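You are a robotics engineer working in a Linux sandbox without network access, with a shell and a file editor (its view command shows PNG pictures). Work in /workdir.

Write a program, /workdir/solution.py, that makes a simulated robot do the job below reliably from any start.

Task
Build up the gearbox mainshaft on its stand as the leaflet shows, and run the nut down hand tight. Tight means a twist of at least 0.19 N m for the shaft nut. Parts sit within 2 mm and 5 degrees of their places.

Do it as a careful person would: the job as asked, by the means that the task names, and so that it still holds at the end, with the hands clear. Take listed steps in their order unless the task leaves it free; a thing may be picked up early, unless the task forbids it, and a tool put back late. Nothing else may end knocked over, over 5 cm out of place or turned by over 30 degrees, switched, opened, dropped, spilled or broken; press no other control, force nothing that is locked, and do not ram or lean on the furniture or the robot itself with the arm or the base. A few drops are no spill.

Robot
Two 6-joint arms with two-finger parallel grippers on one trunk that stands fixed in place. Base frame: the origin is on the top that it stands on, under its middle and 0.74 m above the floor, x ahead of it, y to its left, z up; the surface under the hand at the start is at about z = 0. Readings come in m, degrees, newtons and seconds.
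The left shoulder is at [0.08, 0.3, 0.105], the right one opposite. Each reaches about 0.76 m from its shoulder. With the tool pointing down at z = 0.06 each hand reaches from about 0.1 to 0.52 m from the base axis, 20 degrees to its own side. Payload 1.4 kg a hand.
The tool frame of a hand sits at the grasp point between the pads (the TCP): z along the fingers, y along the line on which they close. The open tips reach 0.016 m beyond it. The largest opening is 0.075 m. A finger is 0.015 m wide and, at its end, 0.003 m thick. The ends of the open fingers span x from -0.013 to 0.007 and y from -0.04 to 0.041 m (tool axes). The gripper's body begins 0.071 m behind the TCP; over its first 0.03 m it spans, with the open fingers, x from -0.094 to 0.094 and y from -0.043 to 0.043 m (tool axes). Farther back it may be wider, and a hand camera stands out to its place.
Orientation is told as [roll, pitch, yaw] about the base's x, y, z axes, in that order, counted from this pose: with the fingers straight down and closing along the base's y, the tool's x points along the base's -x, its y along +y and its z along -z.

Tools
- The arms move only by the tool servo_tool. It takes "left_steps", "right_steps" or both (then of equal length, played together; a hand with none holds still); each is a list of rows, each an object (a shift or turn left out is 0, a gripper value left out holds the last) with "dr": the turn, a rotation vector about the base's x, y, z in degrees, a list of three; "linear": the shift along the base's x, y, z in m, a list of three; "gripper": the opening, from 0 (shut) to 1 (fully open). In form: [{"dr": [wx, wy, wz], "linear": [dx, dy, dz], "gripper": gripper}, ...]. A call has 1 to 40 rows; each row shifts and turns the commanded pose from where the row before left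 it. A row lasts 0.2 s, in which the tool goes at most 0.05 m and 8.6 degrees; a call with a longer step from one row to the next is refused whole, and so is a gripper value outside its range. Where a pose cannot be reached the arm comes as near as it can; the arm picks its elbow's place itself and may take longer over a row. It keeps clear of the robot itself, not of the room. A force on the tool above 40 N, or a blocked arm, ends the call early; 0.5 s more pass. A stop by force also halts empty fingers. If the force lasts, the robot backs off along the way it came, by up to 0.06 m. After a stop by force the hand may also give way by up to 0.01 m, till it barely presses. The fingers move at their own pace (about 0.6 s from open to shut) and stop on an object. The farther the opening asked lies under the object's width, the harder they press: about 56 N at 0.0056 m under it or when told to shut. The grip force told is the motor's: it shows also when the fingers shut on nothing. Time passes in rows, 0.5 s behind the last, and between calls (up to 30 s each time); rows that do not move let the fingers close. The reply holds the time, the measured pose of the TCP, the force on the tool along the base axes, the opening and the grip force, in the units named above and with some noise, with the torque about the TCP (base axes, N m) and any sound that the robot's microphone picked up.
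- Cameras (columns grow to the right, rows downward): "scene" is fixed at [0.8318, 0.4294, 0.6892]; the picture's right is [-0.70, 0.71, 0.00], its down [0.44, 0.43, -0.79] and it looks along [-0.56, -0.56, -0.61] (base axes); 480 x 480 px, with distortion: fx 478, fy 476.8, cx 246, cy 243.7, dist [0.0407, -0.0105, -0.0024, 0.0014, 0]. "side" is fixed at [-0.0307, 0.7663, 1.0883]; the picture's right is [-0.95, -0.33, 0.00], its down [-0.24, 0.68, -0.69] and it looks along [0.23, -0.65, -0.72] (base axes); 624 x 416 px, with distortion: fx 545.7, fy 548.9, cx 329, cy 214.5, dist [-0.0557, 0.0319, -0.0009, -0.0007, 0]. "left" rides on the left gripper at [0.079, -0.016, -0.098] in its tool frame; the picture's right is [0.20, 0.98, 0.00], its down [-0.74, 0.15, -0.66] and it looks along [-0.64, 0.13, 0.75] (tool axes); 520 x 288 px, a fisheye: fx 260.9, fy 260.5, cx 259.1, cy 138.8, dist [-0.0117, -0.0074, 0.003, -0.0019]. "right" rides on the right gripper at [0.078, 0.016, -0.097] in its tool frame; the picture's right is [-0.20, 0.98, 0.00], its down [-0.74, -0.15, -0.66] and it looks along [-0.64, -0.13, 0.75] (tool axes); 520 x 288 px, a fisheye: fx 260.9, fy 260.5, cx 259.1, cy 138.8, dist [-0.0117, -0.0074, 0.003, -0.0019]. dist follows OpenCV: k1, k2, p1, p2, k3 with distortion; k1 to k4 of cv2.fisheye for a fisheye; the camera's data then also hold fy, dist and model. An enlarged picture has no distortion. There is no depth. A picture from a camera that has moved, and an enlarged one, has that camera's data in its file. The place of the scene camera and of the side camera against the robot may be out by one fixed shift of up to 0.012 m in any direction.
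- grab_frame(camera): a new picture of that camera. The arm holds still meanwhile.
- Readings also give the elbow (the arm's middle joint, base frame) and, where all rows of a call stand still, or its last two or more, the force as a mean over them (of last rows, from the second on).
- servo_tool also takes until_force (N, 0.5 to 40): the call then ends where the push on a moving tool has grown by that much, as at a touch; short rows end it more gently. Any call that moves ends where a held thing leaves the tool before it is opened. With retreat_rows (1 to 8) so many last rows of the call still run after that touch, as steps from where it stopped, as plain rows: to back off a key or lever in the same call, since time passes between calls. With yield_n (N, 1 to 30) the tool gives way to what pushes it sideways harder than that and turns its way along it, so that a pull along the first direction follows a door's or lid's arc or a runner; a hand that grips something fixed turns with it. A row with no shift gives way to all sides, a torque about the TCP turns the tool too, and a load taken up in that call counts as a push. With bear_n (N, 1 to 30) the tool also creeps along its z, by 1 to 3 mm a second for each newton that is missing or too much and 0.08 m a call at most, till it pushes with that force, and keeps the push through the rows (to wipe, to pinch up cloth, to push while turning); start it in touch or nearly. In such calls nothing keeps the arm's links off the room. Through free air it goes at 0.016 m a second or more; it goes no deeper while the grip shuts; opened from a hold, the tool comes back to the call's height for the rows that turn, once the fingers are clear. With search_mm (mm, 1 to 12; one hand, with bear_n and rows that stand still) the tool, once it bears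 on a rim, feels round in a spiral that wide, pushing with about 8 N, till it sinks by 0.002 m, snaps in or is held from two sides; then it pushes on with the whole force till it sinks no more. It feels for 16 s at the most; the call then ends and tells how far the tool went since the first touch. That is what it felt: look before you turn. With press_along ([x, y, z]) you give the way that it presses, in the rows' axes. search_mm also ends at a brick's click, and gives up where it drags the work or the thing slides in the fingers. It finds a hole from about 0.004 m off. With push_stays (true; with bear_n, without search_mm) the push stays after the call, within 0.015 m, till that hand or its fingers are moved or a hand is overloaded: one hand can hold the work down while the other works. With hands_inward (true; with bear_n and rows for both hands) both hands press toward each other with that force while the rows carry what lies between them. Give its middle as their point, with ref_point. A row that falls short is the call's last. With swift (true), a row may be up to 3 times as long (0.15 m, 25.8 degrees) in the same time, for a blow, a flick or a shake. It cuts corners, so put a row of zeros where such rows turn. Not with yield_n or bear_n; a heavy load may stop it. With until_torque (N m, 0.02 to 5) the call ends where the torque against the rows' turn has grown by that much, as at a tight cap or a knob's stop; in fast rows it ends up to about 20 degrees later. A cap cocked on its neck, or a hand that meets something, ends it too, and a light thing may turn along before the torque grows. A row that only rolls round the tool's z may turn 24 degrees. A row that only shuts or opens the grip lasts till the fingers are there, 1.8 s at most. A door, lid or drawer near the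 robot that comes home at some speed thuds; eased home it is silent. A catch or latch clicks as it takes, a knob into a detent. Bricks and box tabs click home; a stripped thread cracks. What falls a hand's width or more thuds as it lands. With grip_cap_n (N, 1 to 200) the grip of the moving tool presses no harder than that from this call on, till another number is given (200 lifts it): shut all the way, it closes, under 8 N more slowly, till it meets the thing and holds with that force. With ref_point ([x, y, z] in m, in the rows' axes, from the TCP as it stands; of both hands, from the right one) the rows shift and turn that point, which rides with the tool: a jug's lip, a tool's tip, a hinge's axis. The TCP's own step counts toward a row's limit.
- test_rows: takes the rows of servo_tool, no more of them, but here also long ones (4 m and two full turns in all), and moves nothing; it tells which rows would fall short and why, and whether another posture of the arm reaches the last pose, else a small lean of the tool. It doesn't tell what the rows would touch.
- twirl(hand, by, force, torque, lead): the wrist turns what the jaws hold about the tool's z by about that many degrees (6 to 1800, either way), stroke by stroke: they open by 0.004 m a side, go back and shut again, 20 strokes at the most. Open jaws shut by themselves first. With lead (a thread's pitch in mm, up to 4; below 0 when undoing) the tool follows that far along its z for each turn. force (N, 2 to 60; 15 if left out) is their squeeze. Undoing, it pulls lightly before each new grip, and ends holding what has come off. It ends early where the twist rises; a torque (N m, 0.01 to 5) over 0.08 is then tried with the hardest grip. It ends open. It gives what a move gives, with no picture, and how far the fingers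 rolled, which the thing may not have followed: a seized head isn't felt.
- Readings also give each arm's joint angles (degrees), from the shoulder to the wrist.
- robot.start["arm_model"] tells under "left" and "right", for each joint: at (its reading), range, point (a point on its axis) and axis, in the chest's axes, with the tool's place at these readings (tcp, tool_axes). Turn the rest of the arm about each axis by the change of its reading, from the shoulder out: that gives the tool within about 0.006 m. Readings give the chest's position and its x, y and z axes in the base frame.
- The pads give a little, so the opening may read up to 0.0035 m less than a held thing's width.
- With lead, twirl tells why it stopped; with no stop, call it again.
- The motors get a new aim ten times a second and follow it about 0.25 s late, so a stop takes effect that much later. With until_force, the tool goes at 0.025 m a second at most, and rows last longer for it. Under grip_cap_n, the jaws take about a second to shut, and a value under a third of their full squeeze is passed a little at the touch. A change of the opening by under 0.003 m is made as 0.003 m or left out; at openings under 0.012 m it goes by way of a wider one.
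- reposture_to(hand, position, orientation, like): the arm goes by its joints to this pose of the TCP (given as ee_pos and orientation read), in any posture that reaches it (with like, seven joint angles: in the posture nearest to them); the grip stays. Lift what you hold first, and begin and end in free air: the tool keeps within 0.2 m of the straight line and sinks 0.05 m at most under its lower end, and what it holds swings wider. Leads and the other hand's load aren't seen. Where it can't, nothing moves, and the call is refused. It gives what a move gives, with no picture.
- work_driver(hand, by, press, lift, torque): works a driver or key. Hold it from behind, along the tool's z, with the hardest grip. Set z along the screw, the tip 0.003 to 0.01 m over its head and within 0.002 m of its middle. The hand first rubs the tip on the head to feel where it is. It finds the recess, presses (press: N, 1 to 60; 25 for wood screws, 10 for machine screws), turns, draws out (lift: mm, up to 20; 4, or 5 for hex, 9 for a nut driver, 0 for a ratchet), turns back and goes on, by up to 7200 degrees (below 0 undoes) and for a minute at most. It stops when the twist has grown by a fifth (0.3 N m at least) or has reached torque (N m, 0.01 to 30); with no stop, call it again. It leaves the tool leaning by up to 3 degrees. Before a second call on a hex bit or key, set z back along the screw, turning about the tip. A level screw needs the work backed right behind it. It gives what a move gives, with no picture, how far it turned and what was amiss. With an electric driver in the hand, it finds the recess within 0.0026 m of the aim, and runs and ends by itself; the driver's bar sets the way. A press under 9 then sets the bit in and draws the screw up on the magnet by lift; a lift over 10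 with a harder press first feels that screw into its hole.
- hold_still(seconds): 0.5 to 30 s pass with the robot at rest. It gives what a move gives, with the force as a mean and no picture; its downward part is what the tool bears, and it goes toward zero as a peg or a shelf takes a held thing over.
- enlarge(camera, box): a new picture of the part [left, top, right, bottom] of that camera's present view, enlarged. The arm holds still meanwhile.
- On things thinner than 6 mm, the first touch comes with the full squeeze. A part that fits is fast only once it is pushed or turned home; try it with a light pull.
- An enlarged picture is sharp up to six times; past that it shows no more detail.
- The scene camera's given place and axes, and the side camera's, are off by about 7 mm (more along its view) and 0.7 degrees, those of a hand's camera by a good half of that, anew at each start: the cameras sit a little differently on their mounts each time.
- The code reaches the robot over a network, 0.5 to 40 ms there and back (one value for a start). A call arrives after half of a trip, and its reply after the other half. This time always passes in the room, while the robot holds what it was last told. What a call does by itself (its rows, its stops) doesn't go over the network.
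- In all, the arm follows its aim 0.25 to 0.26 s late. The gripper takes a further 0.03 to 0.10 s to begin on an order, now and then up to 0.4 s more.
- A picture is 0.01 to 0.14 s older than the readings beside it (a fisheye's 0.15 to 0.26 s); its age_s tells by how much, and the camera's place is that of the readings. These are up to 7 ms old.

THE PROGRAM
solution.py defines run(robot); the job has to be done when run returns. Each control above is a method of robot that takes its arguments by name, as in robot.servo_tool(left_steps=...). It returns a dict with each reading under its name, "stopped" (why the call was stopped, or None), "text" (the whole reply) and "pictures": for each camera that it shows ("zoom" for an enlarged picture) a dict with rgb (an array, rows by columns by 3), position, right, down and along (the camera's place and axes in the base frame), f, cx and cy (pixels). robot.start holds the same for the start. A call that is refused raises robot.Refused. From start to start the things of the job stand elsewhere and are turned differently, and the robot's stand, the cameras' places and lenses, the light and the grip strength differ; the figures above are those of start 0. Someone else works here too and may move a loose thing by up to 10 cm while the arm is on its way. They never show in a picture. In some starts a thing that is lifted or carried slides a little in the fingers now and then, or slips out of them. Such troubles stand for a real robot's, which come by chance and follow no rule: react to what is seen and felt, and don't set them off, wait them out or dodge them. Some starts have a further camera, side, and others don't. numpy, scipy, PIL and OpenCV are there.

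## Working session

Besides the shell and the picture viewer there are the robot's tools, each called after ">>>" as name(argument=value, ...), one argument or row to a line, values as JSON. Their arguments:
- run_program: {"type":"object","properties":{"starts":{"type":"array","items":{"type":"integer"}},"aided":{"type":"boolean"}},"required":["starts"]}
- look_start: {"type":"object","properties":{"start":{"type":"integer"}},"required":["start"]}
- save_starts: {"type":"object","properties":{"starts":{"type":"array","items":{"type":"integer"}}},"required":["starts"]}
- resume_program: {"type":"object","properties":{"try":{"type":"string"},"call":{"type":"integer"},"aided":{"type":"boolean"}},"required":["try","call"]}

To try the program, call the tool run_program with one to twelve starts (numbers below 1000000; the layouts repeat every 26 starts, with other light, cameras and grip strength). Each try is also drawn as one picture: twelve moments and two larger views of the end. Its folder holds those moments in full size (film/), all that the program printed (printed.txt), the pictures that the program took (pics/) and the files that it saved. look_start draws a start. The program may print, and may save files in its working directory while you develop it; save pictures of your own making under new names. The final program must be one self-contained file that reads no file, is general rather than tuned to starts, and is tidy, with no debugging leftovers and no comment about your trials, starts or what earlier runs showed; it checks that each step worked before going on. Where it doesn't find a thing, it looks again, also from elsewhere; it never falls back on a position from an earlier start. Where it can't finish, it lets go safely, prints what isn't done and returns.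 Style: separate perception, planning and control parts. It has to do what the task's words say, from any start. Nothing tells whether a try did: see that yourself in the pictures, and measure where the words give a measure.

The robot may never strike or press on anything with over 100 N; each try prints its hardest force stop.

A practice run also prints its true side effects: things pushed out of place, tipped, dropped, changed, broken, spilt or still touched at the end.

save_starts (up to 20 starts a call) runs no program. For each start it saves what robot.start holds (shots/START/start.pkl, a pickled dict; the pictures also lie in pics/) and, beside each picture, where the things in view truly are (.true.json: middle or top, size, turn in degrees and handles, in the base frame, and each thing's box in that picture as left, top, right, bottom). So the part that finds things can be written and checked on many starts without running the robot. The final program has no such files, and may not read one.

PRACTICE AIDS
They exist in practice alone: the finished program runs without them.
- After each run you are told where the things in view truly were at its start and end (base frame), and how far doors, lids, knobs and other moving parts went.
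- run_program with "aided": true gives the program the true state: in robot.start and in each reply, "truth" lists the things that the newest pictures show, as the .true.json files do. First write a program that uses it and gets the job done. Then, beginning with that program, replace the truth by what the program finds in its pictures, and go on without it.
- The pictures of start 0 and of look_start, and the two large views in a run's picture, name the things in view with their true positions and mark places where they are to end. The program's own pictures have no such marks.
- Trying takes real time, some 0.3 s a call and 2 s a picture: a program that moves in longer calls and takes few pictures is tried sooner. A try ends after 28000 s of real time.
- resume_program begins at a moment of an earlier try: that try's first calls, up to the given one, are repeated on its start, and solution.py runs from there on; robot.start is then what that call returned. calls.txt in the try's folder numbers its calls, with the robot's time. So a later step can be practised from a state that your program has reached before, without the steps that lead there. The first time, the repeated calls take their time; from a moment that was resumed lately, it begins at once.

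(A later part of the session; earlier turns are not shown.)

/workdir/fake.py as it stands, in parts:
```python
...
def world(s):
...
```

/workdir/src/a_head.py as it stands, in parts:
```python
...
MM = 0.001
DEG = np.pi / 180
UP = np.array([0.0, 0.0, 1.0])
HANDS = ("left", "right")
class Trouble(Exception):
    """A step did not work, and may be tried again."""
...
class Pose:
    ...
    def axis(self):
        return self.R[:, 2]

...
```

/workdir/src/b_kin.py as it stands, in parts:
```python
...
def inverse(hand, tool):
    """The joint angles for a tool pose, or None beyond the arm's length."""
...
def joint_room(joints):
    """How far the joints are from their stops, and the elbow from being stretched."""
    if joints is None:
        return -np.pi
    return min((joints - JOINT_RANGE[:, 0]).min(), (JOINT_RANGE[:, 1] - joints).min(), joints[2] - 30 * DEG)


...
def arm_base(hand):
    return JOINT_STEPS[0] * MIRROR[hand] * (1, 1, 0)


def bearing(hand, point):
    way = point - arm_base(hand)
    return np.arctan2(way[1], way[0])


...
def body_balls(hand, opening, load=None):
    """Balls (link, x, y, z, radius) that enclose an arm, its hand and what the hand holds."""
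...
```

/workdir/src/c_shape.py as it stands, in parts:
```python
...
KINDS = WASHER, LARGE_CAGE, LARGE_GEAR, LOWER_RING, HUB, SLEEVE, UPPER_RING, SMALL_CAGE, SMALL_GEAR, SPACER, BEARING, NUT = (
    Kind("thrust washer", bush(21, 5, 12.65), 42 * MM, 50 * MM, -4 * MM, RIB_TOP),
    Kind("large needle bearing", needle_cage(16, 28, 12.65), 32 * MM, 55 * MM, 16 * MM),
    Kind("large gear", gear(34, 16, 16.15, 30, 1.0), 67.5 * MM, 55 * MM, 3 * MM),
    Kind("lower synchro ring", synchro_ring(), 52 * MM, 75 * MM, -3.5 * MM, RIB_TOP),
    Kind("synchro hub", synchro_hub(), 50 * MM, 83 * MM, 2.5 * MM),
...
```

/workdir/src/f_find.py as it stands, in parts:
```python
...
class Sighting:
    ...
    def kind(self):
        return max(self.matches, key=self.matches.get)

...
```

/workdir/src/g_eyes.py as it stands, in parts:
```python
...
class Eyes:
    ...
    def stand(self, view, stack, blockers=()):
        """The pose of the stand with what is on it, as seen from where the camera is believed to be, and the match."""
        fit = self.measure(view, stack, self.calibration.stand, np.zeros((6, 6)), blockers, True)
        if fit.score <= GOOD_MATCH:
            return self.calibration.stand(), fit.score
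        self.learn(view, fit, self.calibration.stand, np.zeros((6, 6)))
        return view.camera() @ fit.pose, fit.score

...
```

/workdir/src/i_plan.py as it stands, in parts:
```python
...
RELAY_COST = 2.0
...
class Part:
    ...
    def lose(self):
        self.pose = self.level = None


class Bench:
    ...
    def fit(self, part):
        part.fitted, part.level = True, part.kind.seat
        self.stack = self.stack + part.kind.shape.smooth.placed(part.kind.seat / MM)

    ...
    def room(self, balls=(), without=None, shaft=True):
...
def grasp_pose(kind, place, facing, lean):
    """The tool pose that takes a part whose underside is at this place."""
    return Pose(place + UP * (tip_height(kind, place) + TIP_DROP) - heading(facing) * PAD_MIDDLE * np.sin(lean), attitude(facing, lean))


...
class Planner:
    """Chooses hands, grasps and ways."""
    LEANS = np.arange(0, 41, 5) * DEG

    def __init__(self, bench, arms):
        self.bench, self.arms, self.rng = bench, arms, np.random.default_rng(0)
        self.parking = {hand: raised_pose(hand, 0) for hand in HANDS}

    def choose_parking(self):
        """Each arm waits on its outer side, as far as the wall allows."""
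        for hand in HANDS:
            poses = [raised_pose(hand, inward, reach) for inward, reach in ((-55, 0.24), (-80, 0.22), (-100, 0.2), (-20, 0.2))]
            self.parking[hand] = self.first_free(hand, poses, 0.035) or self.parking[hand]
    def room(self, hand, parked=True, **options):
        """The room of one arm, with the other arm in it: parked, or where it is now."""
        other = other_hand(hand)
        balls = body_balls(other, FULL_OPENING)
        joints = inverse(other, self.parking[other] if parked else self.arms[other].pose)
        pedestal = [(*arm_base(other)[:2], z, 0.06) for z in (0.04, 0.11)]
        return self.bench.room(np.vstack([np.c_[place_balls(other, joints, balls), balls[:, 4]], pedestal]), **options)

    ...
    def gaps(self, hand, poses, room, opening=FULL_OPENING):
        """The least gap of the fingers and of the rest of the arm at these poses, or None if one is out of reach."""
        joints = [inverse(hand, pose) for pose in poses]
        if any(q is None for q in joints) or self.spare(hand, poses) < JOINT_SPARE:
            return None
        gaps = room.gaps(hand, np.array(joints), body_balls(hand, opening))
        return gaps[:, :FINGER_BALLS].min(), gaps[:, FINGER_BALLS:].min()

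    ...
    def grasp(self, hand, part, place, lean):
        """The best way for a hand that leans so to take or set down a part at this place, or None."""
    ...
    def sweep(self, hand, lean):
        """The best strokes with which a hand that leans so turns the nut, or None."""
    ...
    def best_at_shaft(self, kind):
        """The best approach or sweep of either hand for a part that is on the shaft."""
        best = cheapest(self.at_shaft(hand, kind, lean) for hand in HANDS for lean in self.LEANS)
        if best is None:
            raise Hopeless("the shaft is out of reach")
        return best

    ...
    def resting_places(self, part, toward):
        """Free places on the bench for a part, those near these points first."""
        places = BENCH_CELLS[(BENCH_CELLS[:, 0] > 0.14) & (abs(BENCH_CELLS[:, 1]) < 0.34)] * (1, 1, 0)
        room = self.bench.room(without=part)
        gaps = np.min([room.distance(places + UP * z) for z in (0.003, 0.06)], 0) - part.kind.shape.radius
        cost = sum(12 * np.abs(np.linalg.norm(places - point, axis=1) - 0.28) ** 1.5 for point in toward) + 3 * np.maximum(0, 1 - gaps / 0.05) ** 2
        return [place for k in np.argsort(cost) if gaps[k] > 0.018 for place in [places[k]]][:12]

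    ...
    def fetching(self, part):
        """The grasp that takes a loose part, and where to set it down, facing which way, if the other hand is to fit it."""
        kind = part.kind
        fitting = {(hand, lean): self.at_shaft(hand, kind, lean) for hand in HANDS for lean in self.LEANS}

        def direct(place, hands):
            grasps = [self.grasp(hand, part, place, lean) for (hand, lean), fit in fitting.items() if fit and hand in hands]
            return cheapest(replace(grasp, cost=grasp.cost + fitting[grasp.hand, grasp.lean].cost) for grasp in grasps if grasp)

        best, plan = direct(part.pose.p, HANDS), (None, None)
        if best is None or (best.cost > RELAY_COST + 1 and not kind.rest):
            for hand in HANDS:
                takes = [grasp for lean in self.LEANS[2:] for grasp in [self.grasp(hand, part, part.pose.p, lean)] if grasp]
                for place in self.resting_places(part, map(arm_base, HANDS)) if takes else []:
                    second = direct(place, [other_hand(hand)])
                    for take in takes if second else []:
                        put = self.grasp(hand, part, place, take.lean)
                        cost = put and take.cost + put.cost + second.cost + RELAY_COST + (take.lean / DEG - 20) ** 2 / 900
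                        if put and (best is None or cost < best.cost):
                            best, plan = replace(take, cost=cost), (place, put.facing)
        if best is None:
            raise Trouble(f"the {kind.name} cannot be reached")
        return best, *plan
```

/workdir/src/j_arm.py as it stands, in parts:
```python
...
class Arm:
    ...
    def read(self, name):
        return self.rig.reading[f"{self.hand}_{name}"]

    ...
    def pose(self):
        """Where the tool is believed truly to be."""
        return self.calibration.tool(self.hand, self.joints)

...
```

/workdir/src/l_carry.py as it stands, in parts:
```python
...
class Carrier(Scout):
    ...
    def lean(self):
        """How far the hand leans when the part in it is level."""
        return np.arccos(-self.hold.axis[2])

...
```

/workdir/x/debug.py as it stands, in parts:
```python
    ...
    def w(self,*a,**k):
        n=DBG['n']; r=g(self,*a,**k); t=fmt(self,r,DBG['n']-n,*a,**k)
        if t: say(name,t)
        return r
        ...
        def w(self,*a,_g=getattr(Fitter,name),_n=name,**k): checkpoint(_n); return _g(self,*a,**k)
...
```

```bash
cd /workdir && cat t37.py t38.py fake.py lib.py; cat src/d_view.py
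```

```text
from fake import *
import sys,time
for s in map(int,sys.argv[1:]):
    B,P=world(s); out=[]; t=time.time()
    for k,part in B.parts.items():
        try:
            g,place,f=P.fetching(part); o='%s%d/%.1f'%(g.hand[0],round(g.lean/DEG),g.cost)
            if place is not None:
                part.lies_at(Pose(place),.003); g,place2,f=P.fetching(part); o+='>%s%d/%.1f'%(g.hand[0],round(g.lean/DEG),g.cost)+'!!'*(place2 is not None)
        except Trouble: o='NONE'
        out.append(o); part.lose(); B.fit(part)
    print(s,*out,'%.0fs'%(time.time()-t),flush=True)
from fake import *
for s,k in ((0,BEARING),(5,SMALL_CAGE),(8,LARGE_CAGE),(9,NUT),(13,SMALL_CAGE),(17,LARGE_CAGE),(17,HUB),(20,SMALL_CAGE),(22,HUB),(9,BEARING),(2,SPACER)):
    B,P=world(s)
    for q in KINDS[:KINDS.index(k)]: B.parts[q].lose(); B.fit(B.parts[q])
    part=B.parts[k]; p=part.pose.p; print('==',s,k.name,p[:2],[round(np.linalg.norm(p-arm_base(h)),3) for h in HANDS])
    for h in HANDS:
        room=P.room(h,without=part); res=[]
        for lean in np.arange(-20,50,5):
            for sw in np.arange(-130,131,10):
                tool=grasp_pose(k,p,bearing(h,p)+sw*DEG,lean*DEG); poses=[tool.shifted(-tool.axis*b) for b in (0,.025,.06)]+[tool.shifted(UP*LIFT)]
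                J=[inverse(h,t) for t in poses]
                if any(q is None for q in J): continue
                sp=P.spare(h,poses); g=room.gaps(h,np.array(J),body_balls(h,grasp_opening(k)))
                res.append((min(sp/DEG-5,(g[:,:14].min()+.002)/MM*2,(g[:,14:].min()-.004)/MM),lean,sw,round(sp/DEG),round(g[:,:14].min()/MM),round(g[:,14:].min()/MM),int(g[:,14:].min(0).argmin()+14),int(g[:,14:].min(1).argmin())))
        res.sort(reverse=True); print(h,*[tuple(int(x) for x in r[1:]) for r in res[:5]])
from lib import *
from common import truth,start
ST=pickle.load(open('/workdir/stands.pkl','rb')); ST[23]=np.array([.30,0,0]); ST[22]=np.array([.30,-.1,0])
NM={'synchro ring down':LOWER_RING,'synchro ring up':UPPER_RING,**{k.name:k for k in KINDS}}
class FA:
    def __init__(s,hand): s.hand=hand; s.pose=raised_pose(hand,0); s.width=.075
def world(s):
    C=Calibration(); C.guess_stand(Pose(ST[s%26],turn(UP*(45*DEG if s%26==15 else 0)))); B=Bench(C); B.stand_found=True; B.unseen=0
    T={}
    for q in (s%26+26,s%26):
        if q<40: T.update(truth(q))
    for n,t in T.items():
        P=Pose((*t['centre'][:2],0),turn(UP*t['yaw']*DEG))
        if n in NM: B.parts[NM[n]].lies_at(P.shifted(UP*NM[n].rest),.005)
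        elif n=='leaflet': B.leaflet=P
        elif n=='parts board': B.board=P
    PL=Planner(B,{h:FA(h) for h in HANDS}); PL.choose_parking()
    for h in HANDS: PL.arms[h].pose=PL.parking[h]
    return B,PL
import glob,pickle,json
for _f in sorted(glob.glob('/workdir/src/*.py')): exec(compile(open(_f).read(),_f,'exec'))
from mont import mont
np.set_printoptions(precision=4,suppress=True,linewidth=200)
def loadpic(f):
    p=json.load(open(f[:-4]+'.json')); p['rgb']=cv2.imread(f)[...,::-1].copy(); return p
def overlay(view,items,scale=2,gamma=0.7,blockers=(),im=None):
    if im is None:
        im=(255*(view.rgb[...,::-1]/255.)**gamma).astype(np.uint8)
        im=cv2.resize(im,None,fx=scale,fy=scale,interpolation=cv2.INTER_CUBIC)
    for k,(shape,pose) in enumerate(items):
        P,px,n=visible_edges(view,shape,pose,blockers)
        for u in px: cv2.circle(im,tuple(np.round(((u+.5)*scale-.5)*16).astype(int)),14,[(0,0,255),(0,255,0),(255,0,255),(255,255,0)][k%4],-1,cv2.LINE_AA,4)
    return im
# ======================================================================================
# Perception: pictures and fitting models to them
# ======================================================================================
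class View:
    """A picture with its lens; camera gives its pose for a state of the calibration, and blockers are the fingers in front of it."""

    def __init__(self, picture, camera=None, blockers=()):
        self.rgb, self.camera, self.blockers = picture["rgb"], camera, list(blockers)
        self.size = np.array(self.rgb.shape[1::-1])
        self.focal = np.array([picture["f"], picture.get("fy", picture["f"])], float)
        self.centre = np.array([picture["cx"], picture["cy"]], float)
        self.model, self.dist = picture.get("model"), picture.get("dist")
        self.cache = {}

    def reduced(self, factor):
        """The same view with factor times fewer pixels each way."""
        if factor < 1.3:
            return self
        small = copy.copy(self)
        small.size, small.cache = np.round(self.size / factor).astype(int), {}
        small.rgb = cv2.resize(self.rgb, tuple(map(int, small.size)), interpolation=cv2.INTER_AREA)
        small.focal, small.centre = self.focal * small.size / self.size, (self.centre + 0.5) * small.size / self.size - 0.5
        return small

    def pixels(self, points):
        """Where points given in the camera's axes fall in the picture."""
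        flat, depth = points[..., :2], points[..., 2:]
        k = self.dist
        if self.model == "fisheye":
            r = np.maximum(np.linalg.norm(flat, axis=-1, keepdims=True), 1e-12)
            a = np.arctan2(r, depth)
            s = np.minimum(a * a, 1.7)
            xy = flat / r * a * (1 + s * (k[0] + s * (k[1] + s * (k[2] + s * k[3]))))
        else:
            xy = flat / np.maximum(depth, 1e-6)
        return xy * self.focal + self.centre

    def project(self, points):
        return self.pixels(self.camera().inv(points))

    def inside(self, pixels, border=2):
        return ((pixels >= border) & (pixels <= self.size - 1 - border)).all(-1)

    def gradients(self, blur):
        """The colour structure tensor (xx, xy, yy), scaled by the grain of the picture."""
        if blur not in self.cache:
            r, g, b = cv2.split(cv2.GaussianBlur(self.rgb.astype(np.float32), (0, 0), blur))
            channels = cv2.merge([(r + g + b) / 3, 0.7 * (r - b), 0.7 * (r + b - 2 * g)])
            dx, dy = (cv2.Scharr(channels, -1, *order, scale=blur / 32) for order in ((1, 0), (0, 1)))
            tensor = cv2.merge([(dx * dx).sum(2), (dx * dy).sum(2), (dy * dy).sum(2)])
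            grain = np.sqrt(np.percentile(tensor[::4, ::4, 0] + tensor[::4, ::4, 2], 35))
            self.cache[blur] = tensor / np.float32(0.35 + 1.2 * grain) ** 2
        return self.cache[blur]

    def contrast(self, pixels, normals, blur):
        """How strongly the picture changes across (and not along) edges with these normals."""
        xx, xy, yy = np.moveaxis(cv2.remap(self.gradients(blur), pixels.astype(np.float32), None, cv2.INTER_LINEAR), -1, 0)
        nx, ny = normals[..., 0], normals[..., 1]
        across = np.maximum(xx * nx * nx + 2 * xy * nx * ny + yy * ny * ny, 0)
        return np.maximum(np.sqrt(across) - 1.5 * np.sqrt(np.maximum(xx + yy - across, 0)), 0)


@dataclass
class Fit:
    """A thing's pose in a camera's axes, what the picture tells of it, and how well its edges match."""
    pose: Pose
    information: np.ndarray
    score: float
    count: int


def visible_edges(view, shape, pose, blockers=()):
    """The edge points that the camera can see (camera axes), their pixels and their normals."""
    eye = pose.inv.p
    points, tangents = shape.edges(eye)
    seen = ~shape.hides(points, eye)
    points, tangents = pose(points[seen]), tangents[seen] @ pose.R.T
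    pixels = view.pixels(points)
    along = view.pixels(points + 1e-4 * tangents) - pixels
    seen = view.inside(pixels, 3) & (np.linalg.norm(along, axis=1) * points[:, 2] > 0.25e-4 * view.focal[0])
    for other, place in blockers:
        seen &= ~other.hides(place.inv(points), place.inv.p, 0.6 * MM)
    return points[seen], pixels[seen], unit(along[seen, ::-1] * (1, -1))


def edge_candidates(view, pixels, normals, reach, blur):
    """The strongest edges on each search line: their offsets along it, and how distinct they are."""
    offsets = np.arange(-int(reach / blur * 1.6) - 2, int(reach / blur * 1.6) + 3) * blur / 1.6
    c = view.contrast(pixels[:, None] + offsets[:, None] * normals[:, None], normals[:, None], blur)
    before, here, after = c[:, :-2], c[:, 1:-1], c[:, 2:]
    peak = np.where((here >= before) & (here > after), here, 0)
    exact = offsets[1:-1] + np.clip(0.5 * (after - before) / np.maximum(2 * here - before - after, 1e-9), -0.5, 0.5) * blur / 1.6
    best = np.argsort(-peak, axis=1)[:, :4]
    strength = np.take_along_axis(peak, best, 1)
    return np.take_along_axis(exact, best, 1), strength ** 2 / (strength ** 2 + 4) * strength / (strength + 0.4 * strength[:, :1] + 1e-9) * 1.4


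def pose_jacobian(view, pose, points, pixels, normals):
    """How each edge point moves along its normal with a step of the pose."""
    shift = np.stack([((view.pixels(points + 1e-5 * e) - pixels) * normals).sum(1) / 1e-5 for e in np.eye(3)], 1)
    return np.hstack([shift, np.cross(points - pose.p, shift)])


def refine(view, shape, pose, prior, covariance, blockers=(), reaches=(8, 4, 2)):
    """Pull a model onto the edges near it; prior is the expected pose."""
    trust = np.linalg.inv(covariance)
    fit = Fit(pose, np.zeros((6, 6)), 0.0, 0)
    for reach in reaches:
        points, pixels, normals = visible_edges(view, shape, pose, blockers)
        if len(points) < 12:
            return Fit(pose, np.zeros((6, 6)), 0.0, 0)
        offsets, quality = edge_candidates(view, pixels, normals, 1.5 * reach + 1, 1.0 if reach < 6 else 1.6)
        jacobian = pose_jacobian(view, pose, points, pixels, normals)
        known, step = pose.minus(prior), np.zeros(6)
        for width in reach * np.array([0.7, 0.55, 0.45, 0.35, 0.35]):
            miss = offsets - (jacobian @ step)[:, None]
            match = quality * np.exp(-0.5 * (miss / width) ** 2)
            share = match / (match.sum(1, keepdims=True) + 0.15)
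            information = (jacobian.T * share.sum(1)) @ jacobian / (2.5 * width) ** 2
            pull = jacobian.T @ (share * miss).sum(1) / (2.5 * width) ** 2
            step += np.linalg.solve(information + trust, pull - trust @ (known + step))
        pose = pose.moved(step)
        fit = Fit(pose, information, float(match.max(1).mean()), len(points))
    return fit


def coarse_places(view, shape, pose, reach, blockers=(), keep=3):
    """Slide a model over the picture by up to reach pixels; the best places with their scores."""
    points, pixels, normals = visible_edges(view, shape, pose, blockers)
    if len(points) < 12:
        return []
    some = np.linspace(0, len(points) - 1, min(len(points), 160)).astype(int)
    blur = 1.0 if reach <= 16 else 1.6 if reach <= 32 else 2.5
    steps = np.arange(-int(reach / blur / 1.3), int(reach / blur / 1.3) + 1) * blur * 1.3
    grid = np.stack(np.meshgrid(steps, steps), -1).reshape(-1, 2)
    c = view.contrast(pixels[some, None] + grid, normals[some, None].astype(np.float32), blur)
    scores = (c / (c + 4)).mean(0).reshape(len(steps), -1).astype(np.float32)
    peaks = np.flatnonzero(scores >= cv2.dilate(scores, np.ones((3, 3), np.uint8)))
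    middle = points.mean(0)
    sideways = np.linalg.svd(middle[None])[2][1:]
    moves = (view.pixels(middle + 1e-4 * sideways) - view.pixels(middle)) / 1e-4
    found = []
    for k in peaks[np.argsort(-scores.ravel()[peaks])[:keep]]:
        tilt = turn(swing(unit(middle), unit(middle + grid[k] @ np.linalg.inv(moves) @ sideways)))
        found.append((float(scores.ravel()[k]), Pose(R=tilt) @ pose))
    return found


def edge_sum(view, shape, pose, blockers=(), blur=1.3):
    """How much contrast there is along a model's edges, just where they are."""
    _, pixels, normals = visible_edges(view, shape, pose, blockers)
    c = view.contrast(pixels[None], normals[None], blur) if len(pixels) else np.zeros(1)
    return (c / (c + 4)).sum() / (len(pixels) + 20)


def best_spin(view, shape, pose, blockers=(), steps=12):
    """The pose turned about its z to where its straight edges match best."""
    turned = (pose.spun(a) for a in np.arange(steps) * 2 * np.pi / steps / shape.symmetry)
    return max(turned, key=lambda pose: edge_sum(view, shape.straight, pose, blockers))


def locate(view, shape, prior, covariance, blockers=(), spin_known=True):
    """Find a thing near its expected pose (camera axes): first coarsely in a reduced picture, then finely."""
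    middle = prior(UP * shape.height / 2)
    distance, size = np.linalg.norm(middle), max(shape.radius, 0.4 * shape.height) or 0.04
    small = view.reduced(view.focal[0] * size / distance / 42)
    along = unit(middle) @ covariance[:3, :3] @ unit(middle)
    across = np.linalg.eigvalsh(covariance[:3, :3] - np.outer(unit(middle), unit(middle) @ covariance[:3, :3]).T)[-1]
    reach = min(3 * np.sqrt(across) / distance * small.focal[0] + 2, 70)
    count = int(min(2.5 * np.sqrt(along) / distance, 0.15) / 0.035 + 0.5)
    turns = [0.0] if spin_known or not shape.hulls else np.arange(-0.5, 0.5, 1 / 12) * 2 * np.pi / shape.symmetry
    coarse = shape if spin_known or shape.hulls else shape.smooth
    places = [place for k in range(-count, count + 1) for a in turns
              for place in coarse_places(small, coarse, prior.shifted(middle * 0.035 * k).spun(a), reach, blockers)]
    if not spin_known:
        covariance = covariance + np.outer(np.r_[0, 0, 0, prior.axis], np.r_[0, 0, 0, prior.axis]) * (10 * DEG) ** 2

    def expected(pose):
        return prior if spin_known else prior.spun((prior.inv @ pose).yaw)

    def merit(fit):
        miss = fit.pose.minus(expected(fit.pose))
        return fit.score - 0.004 * miss @ np.linalg.solve(covariance, miss)

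    def pulled(picture, model, pose, reaches):
        return refine(picture, model, pose, expected(pose), covariance, blockers, reaches)

    fits = [pulled(small, coarse, pose, (4, 3, 2)) for _, pose in sorted(places, key=lambda place: -place[0])[:5]]
    finals, tried = [Fit(prior, np.zeros((6, 6)), 0.0, 0)], []
    for fit in sorted(fits, key=merit, reverse=True):
        if len(tried) < 3 and all(np.linalg.norm(fit.pose.minus(other)[:3]) > 0.7 * MM for other in tried):
            tried.append(fit.pose)
            pose = fit.pose
            if coarse is not shape and shape.symmetry:
                pose = best_spin(view, shape, pulled(view, coarse, pose, (6, 4)).pose, blockers)
            finals.append(pulled(view, shape, pose, (6, 4, 3, 2)))
    return max(finals, key=merit)
```

```bash
cd /workdir && python3 - <<'E'
import re
p='src/i_plan.py'; s=open(p).read()
old=s[s.index("        best, plan = direct(part.pose.p, HANDS), (None, None)"):s.index("        if best is None:\n            raise Trouble(f\"the {kind.name} cannot be reached\")")]
new='''        best, plan = direct(part.pose.p, HANDS), (None, None)
        if best is None or (best.cost > RELAY_COST + 1.5 and not kind.rest):
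            for hand in HANDS:
                takes = filter(None, (self.grasp(hand, part, part.pose.p, lean) for lean in self.RELAY_LEANS))
                takes = sorted((replace(take, cost=take.cost + (take.lean / DEG - 20) ** 2 / 900) for take in takes), key=lambda take: take.cost)[:3]
                for second_hand in {hand for (hand, _), fit in fitting.items() if fit and takes}:
                    for place in self.resting_places(part, [arm_base(hand), arm_base(second_hand)])[:6]:
                        second = direct(place, [second_hand])
                        for take in takes if second else []:
                            put = self.grasp(hand, part, place, take.lean)
                            cost = put and take.cost + put.cost + second.cost + RELAY_COST
                            if put and (best is None or cost < best.cost):
                                best, plan = replace(take, cost=cost), (place, put.facing)
'''
s=s.replace(old,new)
s=s.replace("    LEANS = np.arange(0, 41, 5) * DEG\n","    LEANS = np.arange(0, 41, 5) * DEG\n    RELAY_LEANS = np.arange(-25, 36, 5) * DEG\n")
s=s.replace("if the other hand is to fit it.","if it has to be taken anew to be fitted.")
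open(p,'w').write(s)
p='src/l_carry.py'; s=open(p).read()
s=s.replace("return np.arccos(-self.hold.axis[2])","return np.arctan2(-self.hold.axis[0], -self.hold.axis[2])")
open(p,'w').write(s)
E
(timeout 500 python3 t37.py 0 5 13 20 > /tmp/a.txt &  timeout 500 python3 t37.py 8 9 22 2 > /tmp/b.txt; wait); cat /tmp/a.txt /tmp/b.txt
```

```text
0 r35/0.7 r30/0.0 l40/2.8 r25/0.2 r25/0.5 r25/0.8 r25/0.1 r25/0.3 r25/0.0 r25/0.1 r-5/3.5>r25/0.0 r25/2.0 3s
5 r35/0.3 r30/0.1 r30/0.3 r25/0.1 r25/0.4 r25/0.3 r20/0.5 r-10/4.3>r25/0.0 r25/0.2 r25/0.0 r25/0.2 r25/3.1 2s
13 r35/0.5 r30/0.0 r30/0.2 r25/0.2 r25/0.1 r35/2.2 r25/0.1 r-10/4.6>r25/0.0 r25/0.0 r25/0.0 r25/0.1 r25/2.5 3s
20 r35/1.5 r30/0.0 r15/1.7 l30/1.1 r25/0.5 r25/0.0 l30/1.0 r-25/8.5>r25/0.0 r25/0.0 r25/0.1 r25/0.4 l35/3.7 4s
8 l35/1.1 r-20/6.6>r30/0.0 l30/1.0 l30/1.2 r25/0.0 r25/1.0 l30/1.0 r25/0.1 r25/0.0 r25/0.1 r25/0.4 l10/5.2>r25/1.7 4s
9 r35/1.3 r30/0.1 r30/0.0 r25/0.7 r25/0.0 l30/1.0 r25/0.0 r20/0.9 r25/0.1 r15/1.2 r5/2.6>r25/0.0 l-5/6.4>r25/2.1 4s
22 l35/1.2 r30/0.0 r30/0.0 r25/0.7 r0/2.8>r25/0.0 r25/0.6 r25/0.1 r25/0.1 r25/0.1 r25/0.5 r25/0.1 r25/2.6 3s
2 r35/0.2 r30/0.0 r30/0.4 r25/0.1 r25/0.2 r40/3.0 r20/0.6 r25/0.0 r25/0.0 l40/4.6 r25/0.0 r25/2.9 3s
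```

```bash
cd /workdir && cat > t39.py <<'E'
from fake import *
for s in (0,1,5,8,15,20,23):
    B,P=world(s)
    for q in KINDS[:-1]: B.parts[q].lose(); B.fit(B.parts[q])
    print('==',s,B.stand.p[:2])
    for h in HANDS:
        print(h,*['%d:%s'%(l,'-' if w is None else '%d..%d/%.1f'%((w.first-bearing(h,B.stand.p))/DEG,(w.last-bearing(h,B.stand.p))/DEG,w.cost)) for l in range(0,41,5) for w in [P.sweep(h,l*DEG)]])
B,P=world(0); h='right'; room=P.room(h,shaft=False)
for lean in (0,10,20,30):
  for sw in range(-100,101,20):
    t=grasp_pose(NUT,B.stand.p+UP*.16,bearing(h,B.stand.p)+sw*DEG,lean*DEG); q=inverse(h,t)
    g=room.gaps(h,np.array([q]),body_balls(h,.075))
    print(lean,sw,np.round(q/DEG),round(joint_room(q)/DEG),round(g[0,14:].min()/MM),g[0,14:].argmin()+14)
E
python3 t39.py
```

```text
== 0 [ 0.296 -0.192]
left 0:- 5:- 10:- 15:- 20:- 25:- 30:- 35:- 40:-
right 0:- 5:- 10:- 15:29..-29/2.9 20:29..-29/2.1 25:29..-29/1.8 30:29..-29/2.0 35:29..-29/2.5 40:29..-29/3.3
== 1 [0.308 0.007]
left 0:- 5:- 10:- 15:- 20:29..-29/3.0 25:29..-29/2.1 30:29..-29/2.1 35:29..-29/2.7 40:29..-29/3.5
right 0:- 5:- 10:- 15:- 20:- 25:29..-29/2.3 30:29..-29/2.2 35:29..-29/2.8 40:29..-29/3.6
== 5 [ 0.312 -0.204]
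left 0:- 5:- 10:- 15:- 20:- 25:- 30:- 35:- 40:-
right 0:- 5:- 10:- 15:29..-29/2.9 20:29..-29/2.1 25:29..-29/1.8 30:29..-29/1.9 35:29..-29/2.5 40:29..-29/3.3
== 8 [ 0.299 -0.105]
left 0:- 5:- 10:- 15:- 20:- 25:- 30:29..-29/4.0 35:29..-29/3.4 40:29..-29/4.2
right 0:- 5:- 10:- 15:29..-29/3.0 20:29..-29/2.1 25:29..-29/1.7 30:29..-29/1.9 35:29..-29/2.5 40:29..-29/3.3
== 15 [0.35  0.131]
left 0:- 5:- 10:- 15:- 20:29..-29/2.2 25:29..-29/1.7 30:29..-29/1.9 35:29..-29/2.5 40:29..-29/3.3
right 0:- 5:- 10:- 15:- 20:- 25:- 30:- 35:- 40:-
== 20 [ 0.304 -0.101]
left 0:- 5:- 10:- 15:- 20:- 25:- 30:29..-29/4.0 35:29..-29/3.4 40:29..-29/4.2
right 0:- 5:- 10:- 15:30..-29/3.0 20:30..-29/2.1 25:30..-29/1.7 30:30..-29/1.9 35:30..-29/2.5 40:30..-29/3.3
== 23 [0.3 0. ]
left 0:- 5:- 10:- 15:- 20:29..-30/3.0 25:29..-30/2.1 30:29..-30/2.1 35:29..-30/2.7 40:29..-30/3.5
right 0:- 5:- 10:- 15:- 20:30..-29/3.0 25:30..-29/2.1 30:30..-29/2.1 35:30..-29/2.7 40:30..-29/3.5
0 -100 [15. -2. 93. 89. 90. 90.] -1 144 16
0 -80 [15.  1. 90. 89. 90. 71.] -1 144 14
0 -60 [17.  4. 87. 89. 90. 52.] -1 144 19
0 -40 [19.  6. 85. 89. 90. 34.] -1 106 19
0 -20 [22.  8. 83. 89. 90. 17.] -1 73 19
0 0 [25.  8. 82. 89. 90. -0.] -1 53 19
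0 20 [ 27.   8.  83.  89.  90. -17.] -1 54 19
0 40 [ 30.   6.  85.  89.  90. -34.] -1 76 19
0 60 [ 32.   4.  87.  89.  90. -52.] -1 111 19
0 80 [ 34.   1.  90.  89.  90. -71.] -1 144 15
0 100 [ 34.  -2.  93.  89.  90. -90.] -1 144 17
10 -100 [ 22.  -1.  91.  91. 100.  97.] -3 141 16
10 -80 [ 22.  -1.  91.  88. 100.  77.] 0 146 14
10 -60 [22. -1. 91. 85. 98. 57.] 3 152 14
10 -40 [23. -1. 91. 82. 96. 38.] 6 119 19
10 -20 [24. -1. 91. 80. 93. 19.] 8 86 19
10 0 [25. -1. 91. 80. 90.  0.] 8 66 19
10 20 [ 26.  -1.  91.  80.  87. -19.] 8 67 19
10 40 [ 26.  -1.  91.  82.  84. -38.] 6 89 19
10 60 [ 27.  -1.  91.  85.  82. -57.] 3 123 19
10 80 [ 27.  -1.  91.  88.  80. -77.] 0 146 15
10 100 [ 27.  -1.  91.  91.  80. -97.] -3 141 17
20 -100 [ 29.   1.  89.  95. 109. 105.] -7 134 16
20 -80 [ 29.  -2.  92.  88. 110.  84.] 0 146 14
20 -60 [ 28.  -6.  96.  81. 108.  62.] 7 154 14
20 -40 [ 27.  -8.  98.  75. 103.  41.] 13 127 19
20 -20 [ 26. -10. 100.  71.  97.  20.] 17 94 19
20 0 [ 25. -11. 101.  70.  90.   0.] 18 72 19
20 20 [ 23. -10. 100.  71.  83. -20.] 17 74 19
20 40 [ 22.  -8.  98.  75.  77. -41.] 13 97 19
20 60 [ 21.  -6.  96.  81.  72. -62.] 7 131 19
20 80 [ 21.  -2.  92.  88.  70. -84.] 0 146 15
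20 100 [  21.    1.   89.   95.   71. -105.] -7 134 17
30 -100 [ 35.   4.  87. 100. 118. 113.] -12 125 16
30 -80 [ 36.  -2.  93.  89. 120.  91.] -1 143 14
30 -60 [ 35.  -9. 100.  78. 118.  68.] 10 154 14
30 -40 [ 33. -15. 105.  69. 112.  44.] 19 130 19
30 -20 [ 29. -19. 109.  62. 102.  22.] 26 95 19
30 0 [ 25. -20. 110.  60.  90.  -0.] 28 72 19
30 20 [ 20. -19. 109.  62.  78. -22.] 26 75 19
30 40 [ 16. -15. 105.  69.  68. -44.] 19 100 19
30 60 [ 14.  -9. 100.  78.  62. -68.] 10 134 19
30 80 [ 14.  -2.  93.  89.  60. -91.] -1 143 15
30 100 [  14.    4.   87.  100.   62. -113.] -12 125 17
```

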